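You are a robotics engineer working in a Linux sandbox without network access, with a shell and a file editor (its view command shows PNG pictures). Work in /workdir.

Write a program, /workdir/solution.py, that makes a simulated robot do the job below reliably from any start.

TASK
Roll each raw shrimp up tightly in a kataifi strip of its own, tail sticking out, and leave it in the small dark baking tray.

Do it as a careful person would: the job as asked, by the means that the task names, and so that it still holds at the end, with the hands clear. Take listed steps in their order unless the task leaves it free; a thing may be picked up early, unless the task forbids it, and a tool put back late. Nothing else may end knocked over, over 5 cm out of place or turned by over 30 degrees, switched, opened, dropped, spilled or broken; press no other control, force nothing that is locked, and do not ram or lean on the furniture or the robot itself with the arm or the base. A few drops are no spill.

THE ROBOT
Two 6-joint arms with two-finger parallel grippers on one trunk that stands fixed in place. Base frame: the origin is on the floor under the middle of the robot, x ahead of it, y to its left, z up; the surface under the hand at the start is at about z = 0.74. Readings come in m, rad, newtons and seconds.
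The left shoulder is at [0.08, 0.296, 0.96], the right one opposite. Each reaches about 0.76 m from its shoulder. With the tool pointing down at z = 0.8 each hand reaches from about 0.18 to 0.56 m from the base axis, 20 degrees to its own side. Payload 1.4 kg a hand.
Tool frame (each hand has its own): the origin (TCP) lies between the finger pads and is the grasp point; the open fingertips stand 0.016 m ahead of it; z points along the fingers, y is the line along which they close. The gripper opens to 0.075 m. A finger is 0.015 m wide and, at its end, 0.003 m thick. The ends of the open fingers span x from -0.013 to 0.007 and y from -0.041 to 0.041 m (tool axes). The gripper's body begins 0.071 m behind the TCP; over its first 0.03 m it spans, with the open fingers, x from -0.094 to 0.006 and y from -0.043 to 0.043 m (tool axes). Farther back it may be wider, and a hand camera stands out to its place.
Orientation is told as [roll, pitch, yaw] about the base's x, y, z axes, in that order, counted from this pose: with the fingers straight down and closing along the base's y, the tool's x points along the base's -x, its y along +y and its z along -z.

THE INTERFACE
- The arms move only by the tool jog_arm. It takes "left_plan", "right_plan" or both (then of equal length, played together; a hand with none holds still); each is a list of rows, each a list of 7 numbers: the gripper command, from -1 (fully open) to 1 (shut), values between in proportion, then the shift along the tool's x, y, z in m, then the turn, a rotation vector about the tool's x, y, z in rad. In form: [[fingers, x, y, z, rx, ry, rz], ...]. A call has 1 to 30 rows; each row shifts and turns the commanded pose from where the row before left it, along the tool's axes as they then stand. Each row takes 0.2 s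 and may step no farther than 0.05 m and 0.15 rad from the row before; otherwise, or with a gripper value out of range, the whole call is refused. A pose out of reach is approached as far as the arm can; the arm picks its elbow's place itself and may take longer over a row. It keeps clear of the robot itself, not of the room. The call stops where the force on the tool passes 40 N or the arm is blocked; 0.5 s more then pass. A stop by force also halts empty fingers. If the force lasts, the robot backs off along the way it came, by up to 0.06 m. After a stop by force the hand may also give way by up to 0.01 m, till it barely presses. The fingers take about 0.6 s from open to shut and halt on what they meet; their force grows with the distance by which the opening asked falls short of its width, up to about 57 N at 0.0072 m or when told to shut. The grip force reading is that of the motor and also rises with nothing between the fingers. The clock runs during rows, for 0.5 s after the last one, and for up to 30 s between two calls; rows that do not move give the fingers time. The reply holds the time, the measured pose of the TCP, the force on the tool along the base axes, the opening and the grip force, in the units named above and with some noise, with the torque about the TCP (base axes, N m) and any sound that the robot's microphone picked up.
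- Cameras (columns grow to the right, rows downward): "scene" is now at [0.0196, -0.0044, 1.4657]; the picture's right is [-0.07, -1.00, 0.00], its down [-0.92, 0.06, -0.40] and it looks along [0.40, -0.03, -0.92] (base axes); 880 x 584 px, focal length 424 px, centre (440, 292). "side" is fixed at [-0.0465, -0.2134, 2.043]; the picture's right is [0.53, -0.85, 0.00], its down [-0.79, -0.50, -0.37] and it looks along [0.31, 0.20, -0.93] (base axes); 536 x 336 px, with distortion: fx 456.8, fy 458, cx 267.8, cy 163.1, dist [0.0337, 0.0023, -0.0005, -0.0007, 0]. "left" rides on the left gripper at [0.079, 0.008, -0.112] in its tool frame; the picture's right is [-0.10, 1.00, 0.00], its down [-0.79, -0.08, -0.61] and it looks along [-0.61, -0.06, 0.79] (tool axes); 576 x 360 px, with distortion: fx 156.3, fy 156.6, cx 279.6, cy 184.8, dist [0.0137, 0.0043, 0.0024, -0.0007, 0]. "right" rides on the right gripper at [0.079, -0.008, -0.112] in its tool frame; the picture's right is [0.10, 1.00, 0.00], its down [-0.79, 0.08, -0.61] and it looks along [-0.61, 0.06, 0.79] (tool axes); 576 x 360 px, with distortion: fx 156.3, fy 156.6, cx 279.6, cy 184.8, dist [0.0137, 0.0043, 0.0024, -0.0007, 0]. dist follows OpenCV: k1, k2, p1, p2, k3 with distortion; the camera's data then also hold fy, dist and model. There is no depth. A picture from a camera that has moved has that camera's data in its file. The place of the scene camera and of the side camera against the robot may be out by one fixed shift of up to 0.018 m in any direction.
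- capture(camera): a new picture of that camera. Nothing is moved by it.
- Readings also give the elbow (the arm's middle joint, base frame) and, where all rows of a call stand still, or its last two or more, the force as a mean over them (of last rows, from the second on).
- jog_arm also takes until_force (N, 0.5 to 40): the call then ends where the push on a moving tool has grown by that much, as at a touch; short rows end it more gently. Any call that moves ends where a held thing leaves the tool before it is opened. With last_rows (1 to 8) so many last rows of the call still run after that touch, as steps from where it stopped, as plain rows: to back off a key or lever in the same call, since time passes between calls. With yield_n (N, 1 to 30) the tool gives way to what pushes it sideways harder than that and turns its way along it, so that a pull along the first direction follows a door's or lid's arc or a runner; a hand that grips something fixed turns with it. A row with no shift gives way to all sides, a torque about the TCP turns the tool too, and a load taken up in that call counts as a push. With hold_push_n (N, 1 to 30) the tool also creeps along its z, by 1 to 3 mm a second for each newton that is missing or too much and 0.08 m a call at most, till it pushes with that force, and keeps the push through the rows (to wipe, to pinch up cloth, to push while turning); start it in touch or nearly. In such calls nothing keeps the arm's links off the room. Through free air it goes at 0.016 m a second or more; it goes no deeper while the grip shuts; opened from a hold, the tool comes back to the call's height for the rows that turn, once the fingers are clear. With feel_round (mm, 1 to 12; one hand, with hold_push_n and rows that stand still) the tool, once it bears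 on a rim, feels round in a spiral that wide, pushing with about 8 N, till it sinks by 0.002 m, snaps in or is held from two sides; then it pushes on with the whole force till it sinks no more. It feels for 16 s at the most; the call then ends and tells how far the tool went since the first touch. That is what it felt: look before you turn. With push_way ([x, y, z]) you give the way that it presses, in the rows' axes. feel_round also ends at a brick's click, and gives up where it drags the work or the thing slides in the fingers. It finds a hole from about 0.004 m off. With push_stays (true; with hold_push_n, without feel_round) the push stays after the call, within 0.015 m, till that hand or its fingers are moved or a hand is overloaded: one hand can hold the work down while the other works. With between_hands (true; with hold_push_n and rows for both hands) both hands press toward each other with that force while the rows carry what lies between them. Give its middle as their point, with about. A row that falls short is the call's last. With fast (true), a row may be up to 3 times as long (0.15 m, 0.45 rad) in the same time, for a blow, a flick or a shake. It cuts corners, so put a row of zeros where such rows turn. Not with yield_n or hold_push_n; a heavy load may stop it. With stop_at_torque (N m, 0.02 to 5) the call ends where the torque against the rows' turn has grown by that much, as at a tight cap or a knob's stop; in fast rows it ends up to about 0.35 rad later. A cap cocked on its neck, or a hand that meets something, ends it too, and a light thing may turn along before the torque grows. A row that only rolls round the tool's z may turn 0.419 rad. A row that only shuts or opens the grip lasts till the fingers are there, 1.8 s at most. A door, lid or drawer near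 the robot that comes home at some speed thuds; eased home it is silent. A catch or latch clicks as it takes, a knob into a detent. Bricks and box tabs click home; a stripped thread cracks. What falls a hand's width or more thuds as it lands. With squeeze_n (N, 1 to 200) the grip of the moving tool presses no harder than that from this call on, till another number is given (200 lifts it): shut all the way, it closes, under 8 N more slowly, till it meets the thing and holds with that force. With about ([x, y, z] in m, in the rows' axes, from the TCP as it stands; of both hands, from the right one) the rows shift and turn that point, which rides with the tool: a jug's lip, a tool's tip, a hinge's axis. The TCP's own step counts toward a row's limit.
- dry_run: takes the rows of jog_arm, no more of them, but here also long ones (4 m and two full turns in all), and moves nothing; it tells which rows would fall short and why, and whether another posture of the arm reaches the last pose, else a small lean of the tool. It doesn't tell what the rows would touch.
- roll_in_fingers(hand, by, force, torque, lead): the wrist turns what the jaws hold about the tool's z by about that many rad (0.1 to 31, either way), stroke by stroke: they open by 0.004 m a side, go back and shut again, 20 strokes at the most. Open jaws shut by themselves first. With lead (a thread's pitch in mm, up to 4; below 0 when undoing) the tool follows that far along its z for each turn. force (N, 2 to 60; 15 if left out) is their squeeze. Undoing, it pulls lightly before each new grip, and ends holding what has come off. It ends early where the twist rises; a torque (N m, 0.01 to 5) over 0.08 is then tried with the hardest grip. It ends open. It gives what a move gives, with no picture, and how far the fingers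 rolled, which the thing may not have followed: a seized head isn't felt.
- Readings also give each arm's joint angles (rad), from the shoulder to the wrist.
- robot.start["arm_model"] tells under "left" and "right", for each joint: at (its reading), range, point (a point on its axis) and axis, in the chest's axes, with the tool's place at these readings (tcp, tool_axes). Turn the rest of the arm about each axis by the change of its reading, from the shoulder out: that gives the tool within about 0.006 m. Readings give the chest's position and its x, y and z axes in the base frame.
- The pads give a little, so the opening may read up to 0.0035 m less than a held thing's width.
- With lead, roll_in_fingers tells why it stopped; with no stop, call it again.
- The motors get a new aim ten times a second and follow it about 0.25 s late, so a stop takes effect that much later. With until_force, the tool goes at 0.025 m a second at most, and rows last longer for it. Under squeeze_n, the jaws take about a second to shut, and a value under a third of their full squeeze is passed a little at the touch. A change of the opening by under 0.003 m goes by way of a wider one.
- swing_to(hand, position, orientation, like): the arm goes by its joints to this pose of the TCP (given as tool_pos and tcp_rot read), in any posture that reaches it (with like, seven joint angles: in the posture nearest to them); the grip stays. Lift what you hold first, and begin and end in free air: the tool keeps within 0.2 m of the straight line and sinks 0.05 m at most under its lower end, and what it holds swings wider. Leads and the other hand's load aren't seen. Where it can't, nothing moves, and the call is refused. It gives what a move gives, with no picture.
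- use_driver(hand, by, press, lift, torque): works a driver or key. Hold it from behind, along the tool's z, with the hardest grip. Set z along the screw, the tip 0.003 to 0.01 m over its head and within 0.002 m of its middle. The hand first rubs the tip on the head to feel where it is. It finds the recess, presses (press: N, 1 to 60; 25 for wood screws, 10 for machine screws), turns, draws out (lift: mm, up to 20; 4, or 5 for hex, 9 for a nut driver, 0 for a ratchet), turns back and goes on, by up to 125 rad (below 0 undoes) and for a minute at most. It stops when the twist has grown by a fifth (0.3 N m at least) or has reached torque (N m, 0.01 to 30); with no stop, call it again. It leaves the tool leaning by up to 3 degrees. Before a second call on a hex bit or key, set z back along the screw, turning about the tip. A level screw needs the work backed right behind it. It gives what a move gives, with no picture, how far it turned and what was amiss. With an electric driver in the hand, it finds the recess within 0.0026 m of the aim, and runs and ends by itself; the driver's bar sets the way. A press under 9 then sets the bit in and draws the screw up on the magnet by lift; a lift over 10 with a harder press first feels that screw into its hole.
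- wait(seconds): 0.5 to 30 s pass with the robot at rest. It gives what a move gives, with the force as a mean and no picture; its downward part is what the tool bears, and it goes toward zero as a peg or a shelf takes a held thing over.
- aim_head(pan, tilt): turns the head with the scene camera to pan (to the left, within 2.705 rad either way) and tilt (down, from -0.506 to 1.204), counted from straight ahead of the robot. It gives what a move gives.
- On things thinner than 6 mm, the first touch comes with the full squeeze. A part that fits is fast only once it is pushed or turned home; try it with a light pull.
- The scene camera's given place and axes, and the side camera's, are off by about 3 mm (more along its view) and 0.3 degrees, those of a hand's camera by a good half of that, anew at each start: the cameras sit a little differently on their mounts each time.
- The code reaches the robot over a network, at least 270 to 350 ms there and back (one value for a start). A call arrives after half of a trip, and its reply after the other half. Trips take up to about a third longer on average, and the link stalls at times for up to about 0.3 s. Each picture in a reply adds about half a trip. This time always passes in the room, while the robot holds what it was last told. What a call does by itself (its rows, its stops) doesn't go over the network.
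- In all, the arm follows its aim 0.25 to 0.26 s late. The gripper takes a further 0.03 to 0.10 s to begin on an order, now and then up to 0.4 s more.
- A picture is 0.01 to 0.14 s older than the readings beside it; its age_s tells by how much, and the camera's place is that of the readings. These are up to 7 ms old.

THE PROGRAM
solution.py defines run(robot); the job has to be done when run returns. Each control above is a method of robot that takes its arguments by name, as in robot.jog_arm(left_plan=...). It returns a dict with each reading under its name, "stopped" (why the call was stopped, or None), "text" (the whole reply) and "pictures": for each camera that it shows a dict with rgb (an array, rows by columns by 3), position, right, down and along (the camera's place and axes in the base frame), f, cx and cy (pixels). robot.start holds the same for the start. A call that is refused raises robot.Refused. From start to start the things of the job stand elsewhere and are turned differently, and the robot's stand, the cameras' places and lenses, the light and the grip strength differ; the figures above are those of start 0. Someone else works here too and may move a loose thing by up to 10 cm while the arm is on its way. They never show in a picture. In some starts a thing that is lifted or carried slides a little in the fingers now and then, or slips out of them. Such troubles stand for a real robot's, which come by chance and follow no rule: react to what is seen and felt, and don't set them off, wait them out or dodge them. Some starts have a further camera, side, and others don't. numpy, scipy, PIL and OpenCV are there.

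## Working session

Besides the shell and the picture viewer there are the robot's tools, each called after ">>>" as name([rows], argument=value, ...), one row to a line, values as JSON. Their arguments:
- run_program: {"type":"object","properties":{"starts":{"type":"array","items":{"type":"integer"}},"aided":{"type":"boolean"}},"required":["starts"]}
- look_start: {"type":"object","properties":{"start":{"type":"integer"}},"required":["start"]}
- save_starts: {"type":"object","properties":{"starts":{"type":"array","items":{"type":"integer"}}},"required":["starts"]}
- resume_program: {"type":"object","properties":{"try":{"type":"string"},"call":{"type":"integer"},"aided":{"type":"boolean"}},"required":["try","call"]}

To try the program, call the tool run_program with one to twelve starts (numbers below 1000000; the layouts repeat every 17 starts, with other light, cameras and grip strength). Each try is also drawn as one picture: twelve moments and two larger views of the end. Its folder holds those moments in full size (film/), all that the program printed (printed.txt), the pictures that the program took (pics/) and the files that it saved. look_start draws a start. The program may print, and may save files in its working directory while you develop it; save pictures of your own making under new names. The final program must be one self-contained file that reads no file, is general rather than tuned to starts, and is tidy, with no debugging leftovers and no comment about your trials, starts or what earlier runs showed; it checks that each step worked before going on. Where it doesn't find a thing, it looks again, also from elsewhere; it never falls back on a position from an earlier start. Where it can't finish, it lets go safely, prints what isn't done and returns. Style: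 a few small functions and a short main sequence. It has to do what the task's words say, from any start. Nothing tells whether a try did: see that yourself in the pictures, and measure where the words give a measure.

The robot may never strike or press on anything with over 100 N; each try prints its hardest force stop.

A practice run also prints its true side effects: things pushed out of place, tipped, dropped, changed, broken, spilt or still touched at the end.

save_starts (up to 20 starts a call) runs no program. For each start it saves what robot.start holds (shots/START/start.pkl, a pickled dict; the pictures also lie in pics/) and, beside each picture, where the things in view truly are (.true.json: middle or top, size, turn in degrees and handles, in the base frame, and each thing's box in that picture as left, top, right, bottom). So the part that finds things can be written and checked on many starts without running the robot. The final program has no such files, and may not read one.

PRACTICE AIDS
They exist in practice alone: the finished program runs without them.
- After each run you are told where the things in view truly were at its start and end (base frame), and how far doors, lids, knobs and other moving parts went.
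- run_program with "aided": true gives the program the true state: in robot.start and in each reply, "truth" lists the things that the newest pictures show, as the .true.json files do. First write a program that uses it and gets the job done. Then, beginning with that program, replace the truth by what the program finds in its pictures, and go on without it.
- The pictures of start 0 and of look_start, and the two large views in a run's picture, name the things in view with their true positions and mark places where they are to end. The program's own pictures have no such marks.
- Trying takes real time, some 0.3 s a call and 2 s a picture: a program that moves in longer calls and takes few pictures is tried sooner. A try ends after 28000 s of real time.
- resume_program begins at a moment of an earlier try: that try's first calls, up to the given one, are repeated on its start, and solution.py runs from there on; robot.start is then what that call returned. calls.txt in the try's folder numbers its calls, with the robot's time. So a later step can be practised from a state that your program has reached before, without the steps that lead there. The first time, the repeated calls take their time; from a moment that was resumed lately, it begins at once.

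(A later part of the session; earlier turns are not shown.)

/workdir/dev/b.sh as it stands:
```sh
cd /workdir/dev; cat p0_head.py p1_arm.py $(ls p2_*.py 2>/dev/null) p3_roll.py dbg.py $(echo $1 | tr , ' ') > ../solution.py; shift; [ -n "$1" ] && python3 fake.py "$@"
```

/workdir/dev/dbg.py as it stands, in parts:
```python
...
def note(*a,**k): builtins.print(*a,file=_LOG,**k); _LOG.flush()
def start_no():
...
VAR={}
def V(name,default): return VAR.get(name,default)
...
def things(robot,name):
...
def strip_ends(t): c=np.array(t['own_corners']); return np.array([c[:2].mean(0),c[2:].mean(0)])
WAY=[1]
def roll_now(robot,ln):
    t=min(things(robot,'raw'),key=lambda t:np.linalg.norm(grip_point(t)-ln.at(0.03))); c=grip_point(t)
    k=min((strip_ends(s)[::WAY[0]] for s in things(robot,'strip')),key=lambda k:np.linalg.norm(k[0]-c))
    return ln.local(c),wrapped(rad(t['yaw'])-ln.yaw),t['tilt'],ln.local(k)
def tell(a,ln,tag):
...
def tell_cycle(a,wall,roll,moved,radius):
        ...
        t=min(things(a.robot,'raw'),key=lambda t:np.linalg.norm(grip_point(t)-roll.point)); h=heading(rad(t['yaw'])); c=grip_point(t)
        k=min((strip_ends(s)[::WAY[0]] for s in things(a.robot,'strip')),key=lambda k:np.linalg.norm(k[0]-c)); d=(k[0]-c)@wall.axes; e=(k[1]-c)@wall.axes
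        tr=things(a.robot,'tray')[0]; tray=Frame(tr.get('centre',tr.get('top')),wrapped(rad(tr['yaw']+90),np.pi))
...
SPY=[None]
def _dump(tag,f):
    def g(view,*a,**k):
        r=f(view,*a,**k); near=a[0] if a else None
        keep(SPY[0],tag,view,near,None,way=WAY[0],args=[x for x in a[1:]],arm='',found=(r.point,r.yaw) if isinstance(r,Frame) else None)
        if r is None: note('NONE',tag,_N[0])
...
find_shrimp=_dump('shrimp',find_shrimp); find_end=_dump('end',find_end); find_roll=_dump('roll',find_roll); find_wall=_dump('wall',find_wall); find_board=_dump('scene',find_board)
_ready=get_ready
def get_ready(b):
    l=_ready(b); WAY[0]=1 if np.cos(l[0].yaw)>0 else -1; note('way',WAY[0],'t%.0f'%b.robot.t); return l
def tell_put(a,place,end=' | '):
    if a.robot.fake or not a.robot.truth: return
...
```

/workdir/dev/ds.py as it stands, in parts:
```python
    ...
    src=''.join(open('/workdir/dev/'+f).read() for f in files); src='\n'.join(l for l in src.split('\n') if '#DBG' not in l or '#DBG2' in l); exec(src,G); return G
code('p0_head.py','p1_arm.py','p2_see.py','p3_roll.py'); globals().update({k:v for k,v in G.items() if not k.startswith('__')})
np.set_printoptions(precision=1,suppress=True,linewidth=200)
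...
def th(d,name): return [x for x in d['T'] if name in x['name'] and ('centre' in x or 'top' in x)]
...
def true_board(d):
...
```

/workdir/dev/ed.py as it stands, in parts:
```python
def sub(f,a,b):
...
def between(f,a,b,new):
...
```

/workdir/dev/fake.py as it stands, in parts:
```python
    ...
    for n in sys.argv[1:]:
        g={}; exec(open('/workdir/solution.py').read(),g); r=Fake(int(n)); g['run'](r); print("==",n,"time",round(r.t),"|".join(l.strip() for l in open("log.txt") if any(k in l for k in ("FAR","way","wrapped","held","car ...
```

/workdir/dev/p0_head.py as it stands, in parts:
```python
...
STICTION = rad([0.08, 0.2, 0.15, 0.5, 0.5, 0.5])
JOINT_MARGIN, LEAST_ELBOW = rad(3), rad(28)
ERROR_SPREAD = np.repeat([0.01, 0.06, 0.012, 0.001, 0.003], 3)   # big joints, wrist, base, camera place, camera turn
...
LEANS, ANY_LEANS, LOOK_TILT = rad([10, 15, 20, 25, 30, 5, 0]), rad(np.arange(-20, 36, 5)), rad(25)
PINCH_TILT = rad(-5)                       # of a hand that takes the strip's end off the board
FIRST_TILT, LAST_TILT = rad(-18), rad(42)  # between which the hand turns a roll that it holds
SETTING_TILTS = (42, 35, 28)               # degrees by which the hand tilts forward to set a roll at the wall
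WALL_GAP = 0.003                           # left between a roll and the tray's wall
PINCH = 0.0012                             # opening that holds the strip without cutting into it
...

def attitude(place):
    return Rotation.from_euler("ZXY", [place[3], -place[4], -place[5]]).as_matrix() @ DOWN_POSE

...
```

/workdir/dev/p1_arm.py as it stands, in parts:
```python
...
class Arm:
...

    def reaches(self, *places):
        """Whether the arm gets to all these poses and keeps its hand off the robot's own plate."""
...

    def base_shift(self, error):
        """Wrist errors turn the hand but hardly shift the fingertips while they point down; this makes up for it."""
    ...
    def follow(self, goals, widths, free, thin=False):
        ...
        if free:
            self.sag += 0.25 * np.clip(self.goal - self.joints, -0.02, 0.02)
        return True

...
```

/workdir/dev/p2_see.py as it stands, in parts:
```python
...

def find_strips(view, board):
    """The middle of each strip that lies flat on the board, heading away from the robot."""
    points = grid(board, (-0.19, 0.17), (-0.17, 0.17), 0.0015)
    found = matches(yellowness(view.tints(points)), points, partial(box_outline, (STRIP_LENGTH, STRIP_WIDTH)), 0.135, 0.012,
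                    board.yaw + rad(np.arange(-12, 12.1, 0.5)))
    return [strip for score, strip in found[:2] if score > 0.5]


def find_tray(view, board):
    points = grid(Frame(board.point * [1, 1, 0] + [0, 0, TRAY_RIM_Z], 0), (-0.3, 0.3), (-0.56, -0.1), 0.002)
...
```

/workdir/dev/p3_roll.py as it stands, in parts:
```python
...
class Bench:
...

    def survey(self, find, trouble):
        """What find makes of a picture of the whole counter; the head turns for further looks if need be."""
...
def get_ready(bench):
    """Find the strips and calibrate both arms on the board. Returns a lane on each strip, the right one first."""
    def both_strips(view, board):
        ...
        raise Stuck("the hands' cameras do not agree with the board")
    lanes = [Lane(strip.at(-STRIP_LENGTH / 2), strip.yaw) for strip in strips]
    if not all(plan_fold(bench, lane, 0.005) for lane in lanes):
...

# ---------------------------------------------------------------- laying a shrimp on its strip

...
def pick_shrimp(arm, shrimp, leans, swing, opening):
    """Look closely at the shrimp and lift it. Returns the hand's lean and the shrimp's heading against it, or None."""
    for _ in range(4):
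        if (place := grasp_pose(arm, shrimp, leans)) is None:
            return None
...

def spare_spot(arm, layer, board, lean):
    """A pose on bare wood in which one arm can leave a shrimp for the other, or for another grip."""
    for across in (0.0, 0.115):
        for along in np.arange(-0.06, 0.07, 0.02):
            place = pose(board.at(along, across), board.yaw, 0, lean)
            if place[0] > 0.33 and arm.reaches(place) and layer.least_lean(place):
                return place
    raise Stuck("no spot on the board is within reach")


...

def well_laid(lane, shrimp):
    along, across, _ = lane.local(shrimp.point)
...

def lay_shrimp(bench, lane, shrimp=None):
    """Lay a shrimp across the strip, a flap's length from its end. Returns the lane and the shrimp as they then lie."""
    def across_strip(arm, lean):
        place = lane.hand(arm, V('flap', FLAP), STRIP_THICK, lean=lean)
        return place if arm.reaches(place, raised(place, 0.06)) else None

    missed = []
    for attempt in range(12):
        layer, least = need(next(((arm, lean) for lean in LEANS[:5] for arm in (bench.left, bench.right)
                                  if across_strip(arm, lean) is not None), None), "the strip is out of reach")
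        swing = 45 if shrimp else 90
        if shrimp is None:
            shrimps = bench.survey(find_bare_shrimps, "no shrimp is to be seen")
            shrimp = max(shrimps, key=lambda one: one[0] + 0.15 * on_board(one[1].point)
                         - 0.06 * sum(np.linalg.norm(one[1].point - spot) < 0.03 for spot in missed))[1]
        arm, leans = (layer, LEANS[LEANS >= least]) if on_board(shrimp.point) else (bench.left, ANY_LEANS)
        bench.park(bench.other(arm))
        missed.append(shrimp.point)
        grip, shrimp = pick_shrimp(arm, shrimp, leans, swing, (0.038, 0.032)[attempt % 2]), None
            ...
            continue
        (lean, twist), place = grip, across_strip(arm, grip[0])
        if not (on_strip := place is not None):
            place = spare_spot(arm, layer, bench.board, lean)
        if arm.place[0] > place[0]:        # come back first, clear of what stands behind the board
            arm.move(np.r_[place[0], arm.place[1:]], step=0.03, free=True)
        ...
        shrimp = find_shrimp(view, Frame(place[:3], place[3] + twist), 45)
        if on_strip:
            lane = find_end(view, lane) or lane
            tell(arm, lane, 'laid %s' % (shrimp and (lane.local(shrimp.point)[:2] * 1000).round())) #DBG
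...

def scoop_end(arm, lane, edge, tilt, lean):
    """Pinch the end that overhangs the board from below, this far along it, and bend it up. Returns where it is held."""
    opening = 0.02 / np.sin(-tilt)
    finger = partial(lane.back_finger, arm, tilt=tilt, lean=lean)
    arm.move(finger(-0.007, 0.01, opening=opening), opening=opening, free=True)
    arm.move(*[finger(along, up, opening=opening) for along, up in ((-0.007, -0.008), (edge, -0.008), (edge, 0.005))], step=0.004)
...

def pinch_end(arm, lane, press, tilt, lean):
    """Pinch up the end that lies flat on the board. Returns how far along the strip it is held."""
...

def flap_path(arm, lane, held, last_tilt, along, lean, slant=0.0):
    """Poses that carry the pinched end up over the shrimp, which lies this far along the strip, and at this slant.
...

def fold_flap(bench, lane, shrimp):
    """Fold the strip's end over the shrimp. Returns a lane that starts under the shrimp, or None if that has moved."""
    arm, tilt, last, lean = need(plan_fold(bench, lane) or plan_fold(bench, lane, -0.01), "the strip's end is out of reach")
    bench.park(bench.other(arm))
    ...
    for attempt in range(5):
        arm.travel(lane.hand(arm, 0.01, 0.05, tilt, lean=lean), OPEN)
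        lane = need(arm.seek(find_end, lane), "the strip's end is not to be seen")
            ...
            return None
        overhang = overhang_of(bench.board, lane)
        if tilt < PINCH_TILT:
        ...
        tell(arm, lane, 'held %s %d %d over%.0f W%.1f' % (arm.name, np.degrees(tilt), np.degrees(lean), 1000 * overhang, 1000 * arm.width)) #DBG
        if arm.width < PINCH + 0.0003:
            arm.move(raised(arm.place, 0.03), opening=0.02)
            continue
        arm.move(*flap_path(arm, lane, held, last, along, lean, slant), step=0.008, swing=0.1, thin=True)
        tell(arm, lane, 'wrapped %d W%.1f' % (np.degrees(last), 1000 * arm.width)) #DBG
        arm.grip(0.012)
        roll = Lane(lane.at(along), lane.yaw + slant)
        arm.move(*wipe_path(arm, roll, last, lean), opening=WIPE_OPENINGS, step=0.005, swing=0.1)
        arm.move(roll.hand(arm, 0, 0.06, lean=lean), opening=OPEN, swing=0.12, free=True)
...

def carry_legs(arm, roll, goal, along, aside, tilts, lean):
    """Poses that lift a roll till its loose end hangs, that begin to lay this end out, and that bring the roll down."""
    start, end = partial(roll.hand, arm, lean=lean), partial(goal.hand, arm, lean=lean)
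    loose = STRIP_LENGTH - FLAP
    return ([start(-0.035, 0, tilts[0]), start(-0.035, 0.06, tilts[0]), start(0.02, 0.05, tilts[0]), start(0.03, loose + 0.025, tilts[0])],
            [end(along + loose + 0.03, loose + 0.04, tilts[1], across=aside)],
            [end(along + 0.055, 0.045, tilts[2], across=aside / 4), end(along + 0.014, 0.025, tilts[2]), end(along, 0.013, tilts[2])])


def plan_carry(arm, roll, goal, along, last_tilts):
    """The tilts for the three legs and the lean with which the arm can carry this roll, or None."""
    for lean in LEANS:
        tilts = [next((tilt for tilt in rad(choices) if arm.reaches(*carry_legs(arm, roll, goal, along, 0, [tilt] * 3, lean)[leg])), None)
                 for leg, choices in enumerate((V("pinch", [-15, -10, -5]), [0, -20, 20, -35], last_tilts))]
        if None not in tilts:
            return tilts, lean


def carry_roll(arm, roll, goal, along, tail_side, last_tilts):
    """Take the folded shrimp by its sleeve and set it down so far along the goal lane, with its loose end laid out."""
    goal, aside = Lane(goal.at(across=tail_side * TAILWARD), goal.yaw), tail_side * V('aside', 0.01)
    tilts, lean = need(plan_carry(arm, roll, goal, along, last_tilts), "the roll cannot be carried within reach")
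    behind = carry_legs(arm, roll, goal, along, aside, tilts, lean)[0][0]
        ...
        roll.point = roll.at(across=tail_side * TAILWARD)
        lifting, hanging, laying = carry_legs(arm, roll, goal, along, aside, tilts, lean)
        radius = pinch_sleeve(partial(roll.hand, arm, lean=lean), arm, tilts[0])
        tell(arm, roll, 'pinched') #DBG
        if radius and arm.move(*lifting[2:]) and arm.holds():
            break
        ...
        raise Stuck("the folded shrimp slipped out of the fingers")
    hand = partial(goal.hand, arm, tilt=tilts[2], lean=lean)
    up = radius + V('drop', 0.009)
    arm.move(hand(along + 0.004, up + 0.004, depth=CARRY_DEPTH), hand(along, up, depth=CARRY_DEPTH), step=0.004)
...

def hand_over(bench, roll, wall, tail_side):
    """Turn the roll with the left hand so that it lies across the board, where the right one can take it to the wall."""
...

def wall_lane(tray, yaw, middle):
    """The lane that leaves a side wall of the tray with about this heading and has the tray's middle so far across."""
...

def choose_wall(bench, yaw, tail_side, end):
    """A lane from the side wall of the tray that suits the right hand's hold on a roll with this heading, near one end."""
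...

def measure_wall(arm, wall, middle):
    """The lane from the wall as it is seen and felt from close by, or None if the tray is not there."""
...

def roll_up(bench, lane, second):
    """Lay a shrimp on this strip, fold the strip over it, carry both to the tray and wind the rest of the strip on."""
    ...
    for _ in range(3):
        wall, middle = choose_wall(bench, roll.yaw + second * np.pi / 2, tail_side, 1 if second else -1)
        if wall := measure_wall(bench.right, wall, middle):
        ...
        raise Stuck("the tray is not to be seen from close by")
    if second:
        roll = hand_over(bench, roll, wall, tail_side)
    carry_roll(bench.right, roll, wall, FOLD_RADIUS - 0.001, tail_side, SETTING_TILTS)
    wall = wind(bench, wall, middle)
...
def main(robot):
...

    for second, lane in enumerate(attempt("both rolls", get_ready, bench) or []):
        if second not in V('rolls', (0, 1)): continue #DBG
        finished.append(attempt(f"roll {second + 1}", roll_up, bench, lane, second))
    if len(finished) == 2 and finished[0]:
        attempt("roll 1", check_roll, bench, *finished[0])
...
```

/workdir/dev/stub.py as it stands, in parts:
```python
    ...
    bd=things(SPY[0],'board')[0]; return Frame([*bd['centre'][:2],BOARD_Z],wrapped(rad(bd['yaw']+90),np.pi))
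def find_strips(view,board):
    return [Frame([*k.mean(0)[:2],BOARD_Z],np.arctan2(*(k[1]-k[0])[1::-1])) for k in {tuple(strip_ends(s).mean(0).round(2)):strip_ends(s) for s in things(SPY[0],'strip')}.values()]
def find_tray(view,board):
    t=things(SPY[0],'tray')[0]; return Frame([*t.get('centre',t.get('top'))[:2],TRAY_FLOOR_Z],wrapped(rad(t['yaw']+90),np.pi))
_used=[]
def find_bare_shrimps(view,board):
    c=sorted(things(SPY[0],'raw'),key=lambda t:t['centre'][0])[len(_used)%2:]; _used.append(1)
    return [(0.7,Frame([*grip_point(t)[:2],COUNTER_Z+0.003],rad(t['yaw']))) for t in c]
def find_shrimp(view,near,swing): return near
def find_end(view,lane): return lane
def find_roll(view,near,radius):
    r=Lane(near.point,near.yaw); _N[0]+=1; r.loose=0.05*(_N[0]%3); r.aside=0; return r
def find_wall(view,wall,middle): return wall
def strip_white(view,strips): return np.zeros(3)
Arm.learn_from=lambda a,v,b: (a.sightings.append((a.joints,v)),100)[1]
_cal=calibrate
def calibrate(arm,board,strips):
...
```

```bash
cd /workdir/dev; cat > reach4.py <<'E'
from ds import *
import json
from fake import Fake
def elbow(a,places):
    if not a.reaches(*places): return 0
    return min(np.degrees(a.solve(p)[0][2]) for p in places)
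for n in range(17):
    r=Fake(n); L,R=Arm(r,'left'),Arm(r,'right'); d={'T':r.start['truth']}; b=true_board(d)
    tr=th(d,'tray')[0]['centre']
    out=[]
    for way,inner in ((-1,0.025),(-1,0.055),(-1,0.08),(1,-0.135),(1,-0.09)):
        best=None
        for xc in (0.33,0.35,0.38,0.41,0.43):
            al=xc-b.point[0]
            if not -0.1<=al<=0.08: continue
            ln=Lane(b.at(al,inner),b.yaw+way*np.pi/2); roll=Lane(ln.at(FLAP),ln.yaw); lean=rad(10)
            f={a.name[0]:elbow(a,[ln.hand(a,0,0,PINCH_TILT),*flap_path(a,ln,0.01,rad(40),FLAP,lean)[::3],*wipe_path(a,roll,rad(40),lean)[:3]]) for a in (L,R)}
            c=elbow(R,[roll.hand(R,-0.035,0,rad(-15)),roll.hand(R,0.03,0.187,rad(-15))])
            lay=elbow(L,[roll.hand(L),roll.hand(L,0,0.06)])
            s=min(max(f.values()),c)
            if best is None or s>best[0]: best=(s,'x%.0f f%.0f/%.0f c%.0f l%.0f'%(xc*100,f['l'],f['r'],c,lay))
        out.append(best[1])
    print(n,(b.point[:2]*100).round(),'gap%.0f'%(1000*(-b.local(np.array(tr))[1]-0.15-0.085)),' | '.join(out))
E
python3 reach4.py
```

```text
Traceback (most recent call last):
  File "/workdir/dev/reach4.py", line 9, in <module>
    tr=th(d,'tray')[0]['centre']
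       ~~~~~~~~~~~~~~~^^^^^^^^^^
KeyError: 'centre'
```

```bash
cd /workdir/dev; sed -i "s/tr=th(d,'tray')\[0\]\['centre'\]/tr=th(d,'tray')[0]; tr=tr.get('centre',tr.get('top'))/" reach4.py; python3 reach4.py
```

```text
0 [36.  3.] gap27 x33 f0/75 c0 l89 | x33 f0/63 c0 l96 | x33 f57/50 c0 l101 | x33 f52/0 c90 l82 | x33 f72/0 c81 l94
1 [52. -2.] gap35 x43 f0/59 c0 l34 | x43 f0/46 c0 l52 | x43 f0/0 c0 l62 | x43 f0/0 c69 l0 | x43 f0/0 c60 l47
2 [ 49. -12.] gap33 x41 f0/91 c76 l0 | x41 f0/84 c70 l0 | x41 f0/77 c63 l0 | x41 f0/79 c89 l0 | x41 f0/65 c84 l0
3 [36.  3.] gap29 x33 f0/71 c0 l91 | x33 f0/58 c0 l98 | x33 f64/42 c0 l103 | x33 f60/0 c91 l85 | x33 f77/0 c80 l96
4 [37.  0.] gap54 x33 f0/81 c71 l83 | x33 f0/71 c0 l91 | x33 f0/60 c0 l97 | x33 f41/64 c95 l76 | x33 f65/0 c86 l89
5 [40. -5.] gap43 x33 f0/92 c82 l71 | x33 f0/82 c73 l80 | x33 f0/73 c0 l86 | x33 f0/76 c103 l63 | x33 f49/0 c95 l77
6 [42. -8.] gap25 x33 f0/105 c91 l47 | x33 f0/98 c86 l63 | x33 f0/92 c80 l73 | x33 f0/94 c104 l0 | x33 f0/81 c99 l59
7 [46. -8.] gap64 x38 f0/91 c78 l0 | x38 f0/82 c71 l47 | x38 f0/75 c63 l58 | x38 f0/77 c95 l0 | x38 f0/61 c89 l41
8 [40. -7.] gap26 x33 f0/104 c90 l49 | x33 f0/97 c85 l64 | x33 f0/91 c79 l74 | x33 f0/93 c104 l28 | x33 f0/80 c99 l60
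9 [40. -7.] gap33 x33 f0/102 c89 l54 | x33 f0/94 c83 l68 | x33 f0/88 c77 l77 | x33 f0/90 c104 l39 | x33 f0/76 c98 l64
10 [35. -5.] gap48 x33 f0/100 c87 l59 | x33 f0/93 c81 l72 | x33 f0/86 c75 l80 | x33 f0/88 c101 l45 | x33 f0/75 c96 l68
11 [43. -6.] gap38 x33 f0/106 c90 l45 | x33 f0/100 c86 l62 | x33 f0/95 c81 l73 | x33 f0/96 c100 l0 | x33 f0/85 c97 l58
12 [44. 11.] gap58 x35 f63/0 c0 l103 | x35 f74/0 c0 l108 | x35 f82/0 c0 l112 | x35 f80/0 c66 l98 | x35 f92/0 c48 l106
13 [39. 11.] gap62 x33 f72/0 c0 l108 | x33 f82/0 c0 l113 | x33 f89/0 c0 l117 | x33 f87/0 c70 l104 | x33 f98/0 c53 l112
14 [36. -3.] gap71 x33 f0/94 c82 l69 | x33 f0/86 c75 l79 | x33 f0/79 c68 l87 | x33 f0/81 c98 l58 | x33 f37/66 c92 l76
15 [46. -1.] gap37 x38 f0/77 c64 l60 | x38 f0/67 c0 l71 | x38 f0/57 c0 l79 | x38 f0/60 c84 l48 | x38 f0/0 c77 l68
16 [33. -1.] gap41 x33 f0/87 c76 l78 | x33 f0/77 c67 l87 | x33 f0/68 c0 l93 | x33 f0/71 c97 l70 | x33 f56/0 c89 l84
```

```bash
cd /workdir/dev; cat > reach5.py <<'E'
from ds import *
from fake import Fake
for n in (0,12,13,1):
    r=Fake(n); L,R=Arm(r,'left'),Arm(r,'right'); d={'T':r.start['truth']}; b=true_board(d)
    if n==0: print(np.degrees(R.limits))
    for way,inner in ((-1,0.025),(-1,0.065)):
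        xc=np.clip(b.point[0]-0.09,0.33,0.43); ln=Lane(b.at(xc-b.point[0],inner),b.yaw+way*np.pi/2); roll=Lane(ln.at(FLAP),ln.yaw)
        print(n,inner,roll.point*100,np.degrees(roll.yaw).round())
        for lean in (0,10,20):
          print('  lean',lean,end=' ')
          for p in (roll.hand(R,-0.035,0,rad(-15)),roll.hand(R,0,0,rad(-5)),roll.hand(R,0.03,0.187,rad(-15)),roll.hand(R,0.03,0.187,rad(10))):
            p[5]=rad(lean); q,m=R.solve(p); print(np.degrees(q).round().astype(int),'X' if m>5e-4 else ' ',end=' ')
          print()
E
python3 reach5.py
```

```text
[[-145.0002  -85.       28.      -85.        5.0002 -115.0001]
 [ 170.      115.0001  172.0002   85.      175.0002  115.0001]]
0 0.025 [32.9255 -1.5418 76.2   ] -91.0
  lean 0 [50 62 58 71 99 52]   [44 48 85 51 94 45]   [ 44  33  65  85 100  45] X [36 22 82 70 82 37]   
  lean 10 [ 53  55  71  60 107  53]   [ 47  41  95  40 101  48]   [ 47  33  66  85 107  48] X [39 14 92 60 89 41]   
  lean 20 [ 56  50  82  50 115  55]   [ 51  36 105  30 109  49]   [ 51  26  76  76 115  49]   [ 42   7 102  50  97  44]   
0 0.065 [32.9953  2.4576 76.2   ] -91.0
  lean 0 [52 76 31 85 99 54] X [48 54 73 57 93 49]   [47 37 58 85 99 48] X [40 28 73 72 82 42]   
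  lean 10 [ 56  65  52  70 107  56]   [ 51  47  84  46 101  51]   [ 51  37  59  85 107  50] X [43 20 84 62 90 45]   
  lean 20 [ 59  58  66  59 115  58]   [ 54  42  94  36 109  53]   [ 54  35  63  83 115  53]   [47 13 94 52 98 48]   
12 0.025 [35.2263  6.6577 76.2   ] -91.0
  lean 0 [53 84 28 85 98 55] X [49 67 47 70 93 50]   [49 44 46 85 99 50] X [42 41 53 79 83 44]   
  lean 10 [ 56  85  28  85 106  56] X [ 52  58  63  56 101  52]   [ 52  44  46  85 107  51] X [45 31 68 66 90 47]   
  lean 20 [ 59  76  30  77 115  58]   [ 55  52  76  45 109  54]   [ 55  44  47  85 115  52] X [49 24 80 56 99 50]   
12 0.065 [35.2961 10.6571 76.2   ] -91.0
  lean 0 [55 83 28 83 98 58] X [52 85 28 85 93 53] X [51 50 35 85 98 52] X [46 53 32 85 83 47] X 
  lean 10 [ 58  83  28  83 106  58] X [ 54  69  41  68 101  55]   [ 55  50  36  85 107  52] X [49 40 54 72 91 51]   
  lean 20 [ 61  84  28  83 114  59] X [ 57  61  59  54 110  56]   [ 58  50  37  85 115  53] X [ 52  32  68  60 100  53]   
13 0.025 [32.8535  7.105  76.2   ] -92.0
  lean 0 [55 85 28 85 98 58] X [51 63 55 66 93 53]   [51 42 50 85 98 53] X [45 36 61 75 83 47]   
  lean 10 [ 58  85  28  85 106  60] X [ 54  56  68  55 101  56]   [ 54  42  51  85 106  54] X [48 28 73 65 91 51]   
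  lean 20 [ 61  73  36  75 114  62]   [ 58  50  79  45 110  58]   [ 58  42  51  85 115  56] X [ 52  21  83  55 100  54]   
13 0.065 [32.9931 11.1026 76.2   ] -92.0
  lean 0 [57 83 28 85 97 61] X [54 80 28 83 93 56] X [54 48 39 85 97 56] X [48 46 44 82 84 51]   
  lean 10 [ 60  83  28  85 106  61] X [ 57  66  48  65 101  58]   [ 57  47  41  85 106  56] X [52 36 60 70 92 54]   
  lean 20 [ 63  84  28  85 114  62] X [ 60  59  62  53 110  60]   [ 60  47  42  85 115  57] X [ 55  30  72  60 101  57]   
1 0.025 [42.5764 -5.9564 76.2   ] -89.0
  lean 0 [ 39  77  28  84 102  39] X [32 59 64 60 94 31]   [ 33  42  51  85 103  31] X [24 41 54 82 81 23]   
  lean 10 [ 41  62  57  63 108  39]   [ 34  49  81  45 100  33]   [ 35  42  50  85 108  32] X [25 29 72 66 85 26]   
  lean 20 [ 43  53  75  47 114  39]   [ 37  42  94  30 105  33]   [ 37  34  65  73 113  32]   [27 19 87 52 90 28]   
1 0.065 [42.5066 -1.957  76.2   ] -89.0
  lean 0 [ 42  85  28  85 101  42] X [36 65 51 67 94 35]   [ 36  45  45  85 102  35] X [28 46 44 85 81 28]   
  lean 10 [ 44  73  35  75 108  42]   [ 38  55  70  50 100  37]   [ 39  45  45  85 108  35] X [30 33 65 68 86 31]   
  lean 20 [ 47  61  60  55 115  42]   [ 41  47  85  35 106  37]   [ 41  42  52  80 114  36]   [32 24 81 54 92 33]   
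```

```bash
cd /workdir/dev; cat > reach4.py <<'E'
from ds import *
from fake import Fake
def elbow(a,places):
    if not a.reaches(*places): return 0
    return min(np.degrees(a.solve(p)[0][2]) for p in places)
for n in range(17):
    r=Fake(n); L,R=Arm(r,'left'),Arm(r,'right'); d={'T':r.start['truth']}; b=true_board(d)
    out=[]
    for way,inner in ((-1,np.clip(0.085-b.point[1],0.025,0.06)),(1,-0.135),(1,-0.11),(1,-0.085)):
        xc=max(b.point[0]-0.095,0.32)
        ln=Lane(b.at(xc-b.point[0],inner),b.yaw+way*np.pi/2); roll=Lane(ln.at(FLAP),ln.yaw)
        f=[ '%s%s'%(a.name[0].upper(),'/'.join('%.0f'%elbow(a,[ln.hand(a,0,0,PINCH_TILT,lean=lean),*flap_path(a,ln,0.01,rad(40),FLAP,lean)[::3],*wipe_path(a,roll,rad(40),lean)[:3]]) for lean in rad([10,15,20]))) for a in (L,R)]
        c=elbow(R,[roll.hand(R,-0.035,0,rad(-15)),roll.hand(R,0.03,0.187,rad(10))])
        lay='/'.join('%.0f'%elbow(L,[roll.hand(L,lean=l),roll.hand(L,0,0.06,lean=l)]) for l in rad([10,25]))
        out.append('%s c%.0f l%s'%(' '.join(x for x in f if x[1:]!='0/0/0'),c,lay))
    print(n,(b.point[:2]*100).round(),np.degrees(b.yaw).round(),' | '.join(out))
E
python3 reach4.py
```

```text
0 [36.  3.] -1.0 L0/56/62 R64/70/75 c59 l99/0 | L55/62/68 R0/64/70 c62 l84/0 | L67/73/78 R0/0/58 c0 l91/0 | L76/82/87 c0 l97/0
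1 [52. -2.] 1.0 R48/59/67 c42 l58/81 | R0/54/64 c0 l0/60 | R0/40/52 c0 l42/70 | L0/0/32 R0/0/36 c0 l55/78
2 [ 49. -12.] -3.0 R86/93/98 c84 l0/53 | R83/90/96 c77 l0/0 | R76/83/90 c71 l0/0 | R68/75/82 c65 l0/48
3 [36.  3.] -5.0 L0/61/68 R62/67/72 c56 l100/0 | L63/70/0 c0 l88/0 | L73/79/0 c0 l94/0 | L81/87/0 c0 l99/0
4 [37.  0.] -3.0 L0/0/55 R71/76/81 c67 l94/0 | L45/54/0 R66/72/0 c68 l78/0 | L59/66/72 R0/61/66 c0 l86/0 | L70/76/81 c0 l92/0
5 [40. -5.] -10.0 R82/86/0 c78 l84/101 | R78/0/0 c79 l66/0 | L42/0/0 R68/0/0 c71 l75/0 | L56/64/0 R0/62/0 c0 l82/0
6 [42. -8.] 2.0 R99/104/108 c96 l67/82 | R96/101/106 c90 l30/56 | R89/94/99 c85 l50/68 | R82/87/92 c79 l63/78
7 [46. -8.] -5.0 R84/89/94 c81 l54/77 | R80/86/91 c77 l0/53 | R72/78/84 c70 l33/65 | R62/69/75 c63 l50/74
8 [40. -7.] 2.0 R98/103/108 c96 l69/0 | R95/100/105 c89 l35/59 | R89/94/99 c84 l53/70 | R81/86/91 c79 l65/0
9 [40. -7.] 0.0 R95/100/104 c93 l72/0 | R92/97/102 c88 l43/0 | R85/90/95 c82 l58/0 | L0/28/41 R77/82/87 c76 l69/0
10 [35. -5.] 4.0 R94/99/104 c91 l76/0 | R91/96/101 c86 l49/66 | R84/89/94 c80 l62/77 | L0/35/44 R76/81/87 c74 l72/86
11 [43. -6.] 10.0 R98/103/109 c96 l63/76 | R95/101/107 c86 l0/46 | R89/95/101 c82 l44/61 | R83/89/95 c77 l59/72
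12 [44. 11.] -1.0 L64/71/77 R0/31/43 c0 l103/118 | L80/86/91 c0 l98/113 | L88/93/98 c0 l103/118 | L94/99/104 c0 l108/123
13 [39. 11.] -2.0 L74/80/85 R0/40/49 c0 l110/0 | L89/94/99 c0 l106/0 | L96/101/105 c0 l110/0 | L102/107/111 c0 l115/0
14 [36. -3.] 4.0 R87/92/97 c84 l83/0 | R84/89/94 c80 l61/76 | L0/32/42 R76/81/87 c74 l71/85 | L45/53/59 R67/73/79 c67 l80/93
15 [46. -1.] 2.0 R71/77/83 c67 l77/93 | R67/74/80 c65 l55/75 | L0/28/41 R56/64/71 c56 l66/83 | L38/49/57 R0/52/61 c0 l75/91
16 [33. -1.] -1.0 R78/83/87 c74 l90/0 | L0/40/49 R74/79/84 c74 l72/0 | L49/56/63 R64/69/75 c66 l81/0 | L62/68/74 R0/58/64 c0 l88/0
```

```bash
cd /workdir/dev; mkdir -p old7; cp p0_head.py p1_arm.py p2_see.py p3_roll.py dbg.py stub.py old7/; cat > e1.py <<'E'
from ed import *
f='p0_head.py'
sub(f,"JOINT_MARGIN, LEAST_ELBOW = rad(3), rad(28)","JOINT_MARGIN, LEAST_ELBOW, EASY_ELBOW = rad(3), rad(28), rad(55)")
sub(f,"PINCH_TILT = rad(-5)                       # of a hand that takes the strip's end off the board\n",
      "PINCH_TILT, FOLD_TILT = rad(-5), rad(40)   # of a hand that takes the strip's end off the board, and over the shrimp\n")
f='p1_arm.py'
between(f,"    def reaches(self","    def base_shift",'''    def ease(self, *places):
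        """The least bend of the elbow in these poses, as far as more helps; 0 if one is out of reach or too near the trunk."""
        bend = EASY_ELBOW
        for place in places:
            joints, miss = self.solve(place)
            point, axes, _ = self.forward(joints)
            if miss > 5e-4 or np.any(np.all((point + HAND_CORNERS @ axes.T)[:, ::2] < PLATE_EDGE, axis=1)):
                return 0.0
            bend = min(bend, joints[2])
        return bend

    def reaches(self, *places):
        return self.ease(*places) > 0

    def least_lean(self, *places, leans=LEANS):
        """The first lean with which all these poses are reached with ease, or else best; None if there is none."""
        lean = max(leans, key=lambda lean: self.ease(*leaning(places, lean)))
        return lean if self.reaches(*leaning(places, lean)) else None

''')
sub(f,"            self.sag += 0.25 * np.clip(self.goal - self.joints, -0.02, 0.02)\n","            self.sag = np.clip(self.sag + 0.25 * np.clip(self.goal - self.joints, -0.02, 0.02), -0.05, 0.05)\n")
sub('p0_head.py',"def attitude(place):",'''def leaning(places, lean):
    return [np.r_[place[:5], lean] for place in places]


def attitude(place):''')
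f='p2_see.py'
between(f,"def find_strips","def find_tray",'''def find_strips(view, board):
    """The middle of each strip that lies flat on the board, from right to left."""
    points = grid(board, (-0.19, 0.17), (-0.23, 0.19), 0.002)
    found = matches(yellowness(view.tints(points)), points, partial(box_outline, (STRIP_LENGTH, STRIP_WIDTH)), 0.135, 0.012,
                    rad(np.arange(-90, 90, 1)))
    return sorted((Lane(strip.point, strip.yaw) for score, strip in found[:2] if score > 0.5), key=lambda strip: strip.point[1])


''')
f='p3_roll.py'
sub(f,"    def survey(self",'''    def easiest(self, poses, what, leans=LEANS):
        """The arm and the lean that suit these poses best; they are a function of the arm."""
        def ease(choice):
            return choice[1].ease(*leaning(poses(choice[1]), choice[0]))

        lean, arm = max(product(leans, (self.left, self.right)), key=ease)
        if not ease((lean, arm)):
            raise Stuck(what + " is out of reach")
        return arm, lean

    def survey(self''')
sub(f,'''"""Find the strips and calibrate both arms on the board. Returns a lane on each strip, the right one first."""''','''"""Calibrate both arms on the board, and make room on it for turning the right strip."""''')
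between(f,"    lanes = [Lane(strip.at(-STRIP_LENGTH / 2)","# ---------------------------------------------------------------- laying",'''    slide_strip(bench, -1, Lane(bench.board.at(-0.02, 0.122), bench.board.yaw))
    return True


def slide_strip(bench, which, goal):
    """Slide the rightmost (0) or leftmost (-1) strip under both fingertips till its middle lies at the goal. Returns it."""
    for _ in range(6):
        strip = bench.survey(find_strips, "no strip is to be seen")[which]
        askew = wrapped(strip.yaw - goal.yaw, np.pi)
        note('strip', (goal.local(strip.point)[:2] * 1000).round(), np.degrees(askew).round()) #DBG
        if np.linalg.norm(strip.point - goal.point) < 0.012 and abs(askew) < rad(6):
            return Lane(strip.point, goal.yaw + askew)
        arm, lean = bench.easiest(lambda arm: (strip.hand(arm), goal.hand(arm)), "the strip", np.sort(LEANS))
        start, end = leaning((strip.hand(arm), goal.hand(arm)), lean)
        arm.travel(raised(start, 0.04), V('span', 0.05))
        felt = arm.feel(start)
        note('slide', arm.name, np.degrees(lean).round(), 'felt %.1f cmd %.1f' % (1000 * (felt - BOARD_Z), 1000 * (arm.place[2] - BOARD_Z))) #DBG
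        arm.move(raised(arm.place, V('ease', 0.0)), raised(end, arm.place[2] + V('ease', 0.0) - start[2]), step=0.008, swing=0.1)
        note(' F', np.round(arm.reply[arm.name + '_wrist_force'])) #DBG
        arm.move(raised(end, 0.03), free=True)
    raise Stuck("the strip does not slide into place")


def turn_strip(bench, way):
    """Turn the next strip so that it runs across the board, to the right (-1) or to the left (1). Returns its lane."""
    board = bench.board
    across = np.clip(-0.04 - board.point[1], *((-0.02, 0.02) if way > 0 else (-0.09, -0.055)))
    strip = slide_strip(bench, 0, Lane(board.at(max(-0.095, 0.325 - board.point[0]), across), board.yaw + way * np.pi / 2))
    return Lane(strip.at(-STRIP_LENGTH / 2), strip.yaw)


''')
between(f,"def spare_spot","def well_laid",'''def spare_spot(arm, layer, board, lean):
    """A pose on the board in which one arm can leave a shrimp for the other, or for another grip."""
    places = [pose(board.at(along, across, STRIP_THICK), board.yaw, 0, lean)
              for across in (0.0, 0.04, 0.08) for along in (-0.03, -0.06, 0.0, 0.03)]
    place = max(places, key=lambda place: min(arm.ease(place), max(map(layer.ease, leaning([place], LEANS[0]) + leaning([place], LEANS[2])))))
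    return need(place if arm.reaches(place) else None, "no spot on the board is within reach")


''')
between(f,"def lay_shrimp","        bench.park(bench.other(arm))\n        missed",'''def lay_shrimp(bench, lane, shrimp=None):
    """Lay a shrimp across the strip, a flap's length from its end. Returns the lane and the shrimp as they then lie."""
    def across_strip(arm, lean=LEANS[0]):
        return [lane.hand(arm, V('flap', FLAP), STRIP_THICK + up, lean=lean) for up in (0, 0.06)]

    missed = []
    for attempt in range(12):
        layer, swing = bench.easiest(across_strip, "the strip")[0], 45 if shrimp else 90
        if shrimp is None:
            shrimps = bench.survey(find_bare_shrimps, "no shrimp is to be seen")
            shrimp = max(shrimps, key=lambda one: one[0] + 0.15 * on_board(one[1].point)
                         - 0.06 * sum(np.linalg.norm(one[1].point - spot) < 0.03 for spot in missed))[1]
        arm = layer if on_board(shrimp.point) else bench.left
        direct = [lean for lean in ANY_LEANS if arm.ease(*across_strip(arm, lean)) > rad(40)]
        leans = ANY_LEANS if grasp_pose(arm, shrimp, direct) is None else direct
''')
sub(f,'''        (lean, twist), place = grip, across_strip(arm, grip[0])
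        if not (on_strip := place is not None):
            place = spare_spot(arm, layer, bench.board, lean)
''','''        lean, twist = grip
        place = across_strip(arm, lean)[0] if lean in direct else spare_spot(arm, layer, bench.board, lean)
''')
sub(f,"        if on_strip:\n","        if lean in direct:\n")
between(f,"def scoop_end","def pinch_end","")
sub(f,'''def pinch_end(arm, lane, press, tilt, lean):''','''def pinch_end(arm, lane, press, lean):''')
sub(f,'''    finger = partial(lane.back_finger, arm, tilt=tilt, lean=lean)
    arm.move(finger(-0.008, 0.02''','''    finger = partial(lane.back_finger, arm, tilt=PINCH_TILT, lean=lean)
    arm.move(finger(-0.008, 0.02''')
between(f,"def flap_path","def fold_flap",'''def flap_path(arm, lane, held, along, lean=0.0, slant=0.0):
    """Poses that carry the pinched end up over the shrimp, which lies this far along the strip, and at this slant.

    They end before the strip would be creased outward at the fingertips."""
    radius, path = SHRIMP_RADIUS + STRIP_THICK / 2, []
    for angle, tilt in zip(rad(np.linspace(25, 135, 11)), np.r_[PINCH_TILT, np.linspace(PINCH_TILT, FOLD_TILT, 10)]):
        free = along - held - radius * angle - V('taut', 0.002)
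        ahead = along - radius * np.sin(angle) - free * np.cos(angle)
        path.append(lane.hand(arm, ahead, radius * (1 - np.cos(angle)) + free * np.sin(angle) + 0.003,
                              tilt, 0, slant * (ahead - held), lean))
    return path


def wipe_path(arm, roll, lean=0.0):
    """Poses in which the trailing finger strokes the flap down the shrimp's front, with the openings WIPE_OPENINGS."""
    path = ((0.014, 0.032), (0.017, 0.021), (0.0175, 0.011), (0.024, 0.018), (0.024, 0.04))
    return [roll.back_finger(arm, *point, tilt, opening, lean)
            for point, tilt, opening in zip(path, rad([25, 10, 10, 10, 10]), WIPE_OPENINGS)]


''')
between(f,"    arm, tilt, last, lean = need(plan_fold","    bench.park(bench.other(arm))\n    along, slant",'''    arm, lean = bench.easiest(lambda arm: [lane.hand(arm, 0, 0, PINCH_TILT), *flap_path(arm, lane, 0.01, FLAP)[::-3],
                                           *wipe_path(arm, Lane(lane.at(FLAP), lane.yaw))[:3]], "the strip's end")
''')
sub(f,"arm.travel(lane.hand(arm, 0.01, 0.05, tilt, lean=lean), OPEN)","arm.travel(lane.hand(arm, 0.01, 0.05, PINCH_TILT, lean=lean), OPEN)")
between(f,"        overhang = overhang_of","        if arm.width < PINCH + 0.0003",'''        held = pinch_end(arm, lane, 0.0007 * attempt, lean)
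        tell(arm, lane, 'held %s %d %d over0 W%.1f' % (arm.name, -5, np.degrees(lean), 1000 * arm.width)) #DBG
''')
sub(f,"flap_path(arm, lane, held, last, along, lean, slant)","flap_path(arm, lane, held, along, lean, slant)")
sub(f,"% (np.degrees(last), 1000 * arm.width))","% (40, 1000 * arm.width))")
sub(f,"wipe_path(arm, roll, last, lean), opening","wipe_path(arm, roll, lean), opening")
between(f,"def carry_legs","def carry_roll",'''def carry_legs(arm, roll, goal, along, aside, tilts, lean):
    """Poses that take a roll, that lift it till its loose end hangs, that begin to lay this end out, and that bring it down."""
    start, end = partial(roll.hand, arm, lean=lean), partial(goal.hand, arm, lean=lean)
    loose = STRIP_LENGTH - FLAP
    return ([start(-0.035, 0, tilts[0]), start(-0.035, 0.06, tilts[0]), start(0.02, 0.05, tilts[0])],
            [start(0.03, loose + 0.025, tilts[1])],
            [end(along + loose + 0.03, loose + 0.04, tilts[2], across=aside)],
            [end(along + 0.055, 0.045, tilts[3], across=aside / 4), end(along + 0.014, 0.025, tilts[3]), end(along, 0.013, tilts[3])])


def plan_carry(arm, roll, goal, along):
    """The tilts for the four legs and the lean with which the arm can carry this roll."""
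    for least, lean in product(rad([45, 1]), LEANS):
        tilts = [next((tilt for tilt in rad(choices) if arm.ease(*carry_legs(arm, roll, goal, along, 0, [tilt] * 4, lean)[leg]) > least), None)
                 for leg, choices in enumerate(CARRY_TILTS)]
        if None not in tilts:
            return tilts, lean
    raise Stuck("the roll cannot be carried within reach")


''')
sub('p0_head.py',"SETTING_TILTS = (42, 35, 28)               # degrees by which the hand tilts forward to set a roll at the wall\n",
 "CARRY_TILTS = ((-15, -10, -5, 0), (-10, 5, 20, -25), (0, -20, 20, -35), (42, 35, 28))   # degrees, best first, for each leg\n")
sub(f,"def carry_roll(arm, roll, goal, along, tail_side, last_tilts):","def carry_roll(arm, roll, goal, along, tail_side):")
sub(f,'''need(plan_carry(arm, roll, goal, along, last_tilts), "the roll cannot be carried within reach")''',"plan_carry(arm, roll, goal, along)")
sub(f,"lifting, hanging, laying = carry_legs","taking, lifting, hanging, laying = carry_legs")
sub(f,"arm.move(*lifting[2:])","arm.move(taking[-1], *lifting)")
sub(f,"tilt=tilts[2], lean=lean)\n    up =","tilt=tilts[3], lean=lean)\n    up =")
between(f,"def hand_over","def wall_lane","")
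between(f,"def choose_wall","def measure_wall",'''def choose_wall(bench, way, tail_side):
    """The lane from the tray's left wall at its near end (-1) or from its right wall at its far end (1), and the middle's offset."""
    tray = bench.survey(find_tray, "the tray is not to be seen")
    room = TRAY_INSIDE[0] / 2 - 0.012 - (GRIP_TO_TAIL if tail_side < 0 else GRIP_TO_HEAD + 0.009)
    middle = way * max(way * room, NEAREST_LANE - tray.point[0])
    return wall_lane(tray, way * np.pi / 2, middle), middle


''')
between(f,"def roll_up","    for _ in range(4):\n        lane, shrimp = lay",'''def roll_up(bench, way):
    """Lay a shrimp on the next strip, fold the strip over it, carry both to the tray and wind the rest of the strip on."""
    lane = turn_strip(bench, way)
    set_way(bench, lane) #DBG
''')
sub(f,"choose_wall(bench, roll.yaw + second * np.pi / 2, tail_side, 1 if second else -1)","choose_wall(bench, way, tail_side)")
sub(f,'''    if second:
        roll = hand_over(bench, roll, wall, tail_side)
    carry_roll(bench.right, roll, wall, FOLD_RADIUS - 0.001, tail_side, SETTING_TILTS)''','''    carry_roll(bench.right, roll, wall, FOLD_RADIUS - 0.001, tail_side)''')
between(f,"    for second, lane in enumerate(attempt","    if len(finished) == 2",'''    if attempt("both rolls", get_ready, bench):
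        for number, way in ((1, -1), (2, 1)):
            if number - 1 not in V('rolls', (0, 1)): continue #DBG
            finished.append(attempt(f"roll {number}", roll_up, bench, way))
''')
f='dbg.py'
sub(f,"WAY=[1]","WAY={1:1,-1:1}\ndef way_of(ln): return WAY[1 if np.sin(ln.yaw)>0 else -1]")
sub(f,"k=min((strip_ends(s)[::WAY[0]] for s in things(robot,'strip'))","k=min((strip_ends(s)[::way_of(ln)] for s in things(robot,'strip'))")
sub(f,"k=min((strip_ends(s)[::WAY[0]] for s in things(a.robot,'strip'))","k=min((strip_ends(s)[::way_of(wall)] for s in things(a.robot,'strip'))")
sub(f,"way=WAY[0],","way=dict(WAY),")
between(f,"_ready=get_ready","def tell_put",'''def set_way(b,ln):
    if b.robot.fake or not b.robot.truth: return
    k=min((strip_ends(s) for s in things(b.robot,'strip')),key=lambda k:np.linalg.norm(k.mean(0)-ln.at(0.115))); w=1 if np.linalg.norm(k[0]-ln.point)<np.linalg.norm(k[1]-ln.point) else -1
    WAY[1 if np.sin(ln.yaw)>0 else -1]=w; note('lane',(ln.local(k[::w])*1000).round().tolist(),'t%.0f'%b.robot.t)
''')
f='stub.py'
between(f,"def find_strips","def find_tray",'''_S=[]
def find_strips(view,board):
    if not _S: _S.extend(sorted([Lane([*k.mean(0)[:2],BOARD_Z],np.arctan2(*(k[1]-k[0])[1::-1])) for k in {tuple(strip_ends(s).mean(0).round(2)):strip_ends(s) for s in things(SPY[0],'strip')}.values()],key=lambda s:s.point[1]))
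    return list(_S)
_slide=slide_strip
def slide_strip(bench,which,goal):
    old=Bench.survey; n=[0]
    def survey(b,find,t):
        if n[0]: _S[which]=goal
        n[0]+=1; return old(b,find,t)
    Bench.survey=survey
    try: r=_slide(bench,which,goal)
    finally: Bench.survey=old
    if which==0: _S.pop(0)
    return r
''')
sub('fake.py','("FAR","way","wrapped","held","carry","STUCK","Error","File")','("FAR","slide","held","pick","carry","STUCK","Error","File")')
E
python3 e1.py; sh b.sh v3.py,stub.py $(seq 0 16) 2>&1 | sed 's/felt [-0-9]* cmd [-0-9]*//g; s/over0 W20//g; s/z[-0-9]* w250 w250//g'
```

```text
== 0 time 374 slide L felt cmd|slide L felt cmd|p L [-34  0 10] |held R -5 10 |c R [-15 -10  0 42 10]|slide L felt cmd|p L [-76  0 10] |held L -5 14 |c R [-15 -10  0 42 10]  
== 1 time 376 slide L 100 felt cmd|slide R felt cmd|p L [-88  0 10] |held R -5 14 |c R [-10  5  0 42 10]|slide L 100 felt cmd|p L [46 0 20] |held R -5 25 |c R [-15 -10 -20 42 10]  
== 2 time 377 slide R 200 felt cmd|slide R felt cmd|p L [17 0 20] |held R -5 10 |c R [-15 -10  0 42 10]|slide L 150 felt cmd|p L [44 10 30] |held R -5 10 |c R [-15 -10 -20 42 10]  
== 3 time 378 slide L felt cmd|slide L felt cmd|p L [-41  0 -5] |held R -5 10 |c R [-15 -10  0 42 10]|slide L felt cmd|p L [96 0 10] |held L -5 10 |c R [-15 -10  0 42 10]  
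== 4 time 379 slide L felt cmd|slide L felt cmd|p L [-66  0 10] |held R -5 10 |c R [-15 -10  0 42 10]|slide L felt cmd|p L [90 0 10] |held L -5 20 |c R [-15 -10  0 42 10]  
== 5 time 380 slide L felt cmd|slide R felt cmd|p L [-42  0 10] |held R -5 10 |c R [-15 -10  0 42 10]|slide L felt cmd|p L [73 0 10] |held L -5 14 |c R [-15 -10  0 42 10]  
== 6 time 381 slide L felt cmd|slide R felt cmd|p L [86 0 10] |held R -5 10 |c R [-15 -10  0 42 10]|slide L felt cmd|p L [-100  0  10] |held R -5 10 |c R [-15 -10  0 42 10]  
== 7 time 379 slide L 100 felt cmd|slide R felt cmd|p L [-45  0 10] |held R -5 10 |c R [-15 -10  0 42 10]|slide L 50 felt cmd|p L [22 0 10] |held R -5 14 |c R [-15 -10 -20 42 10]  
== 8 time 381 slide L felt cmd|slide R felt cmd|p L [37 0 10] |held R -5 10 |c R [-15 -10  0 42 10]|slide L felt cmd|p L [-122  0  10] |held R -5 10 |c R [-15 -10  0 42 10]  
== 9 time 382 slide L felt cmd|slide R felt cmd|p L [89 0 10] |held R -5 10 |c R [-15 -10  0 42 10]|slide L felt cmd|p L [84 0 10] |held R -5 10 |c R [-15 -10  0 42 10]  
== 10 time 385 slide L felt cmd|slide R felt cmd|p L [-62  0 10] |held R -5 10 |c R [-15 -10  0 42 10]|slide L felt cmd|p L [-107  0  10] |held R -5 10 |c R [-15 -10  0 42 10]  
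== 11 time 377 slide L felt cmd|slide R felt cmd|p L [-66  0 10] |held R -5 10 |c R [-15 -10  0 42 10]|slide L felt cmd|p L [19 0 10] |held R -5 10 |c R [-15 -10  0 42 10]  
== 12 time 371 slide L felt cmd|slide L felt cmd|p L [-96  0 10] |held L -5 14 |c R [ 0 5 0 42 10]|slide L felt cmd|p L [56 0 10] |held L -5 10 |c R [-15 -10 -20 42 10]  
== 13 time 371 slide L felt cmd|slide L felt cmd|p L [-42  0 10] |held L -5 10 |c R [ 0 5 0 42 10]|slide L felt cmd|p L [-85  0 10] |held L -5 10 |c R [-15 -10  0 42 10]  
== 14 time 386 slide L felt cmd|slide R felt cmd|p L [-36  0 10] |held R -5 10 |c R [-15 -10  0 42 10]|slide L felt cmd|p L [113  0 10] |held R -5 10 |c R [-15 -10  0 42 10]  
== 15 time 382 slide L felt cmd|slide R felt cmd|p L [48 0 10] |held R -5 10 |c R [-15 -10  0 42 10]|slide L felt cmd|p L [66 10 15] |held R -5 10 |c R [-15 -10 -20 42 15]  
== 16 time 381 slide L felt cmd|slide L felt cmd|p L [101  0 10] |held R -5 10 |c R [-15 -10  0 42 10]|slide L felt cmd|p L [-69  0 10] |held R -5 10 |c R [-15 -10  0 42 10]  
```

```bash
cd /workdir/dev; cat > v3.py <<'E'
_i=(start_no() or 0); VAR.update(cycles=1,ease=(0,0.002)[_i%2],span=(0.05,0.035)[_i//2%2]); note(VAR)
E
sh b.sh v3.py
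```

```text
(no output)
```

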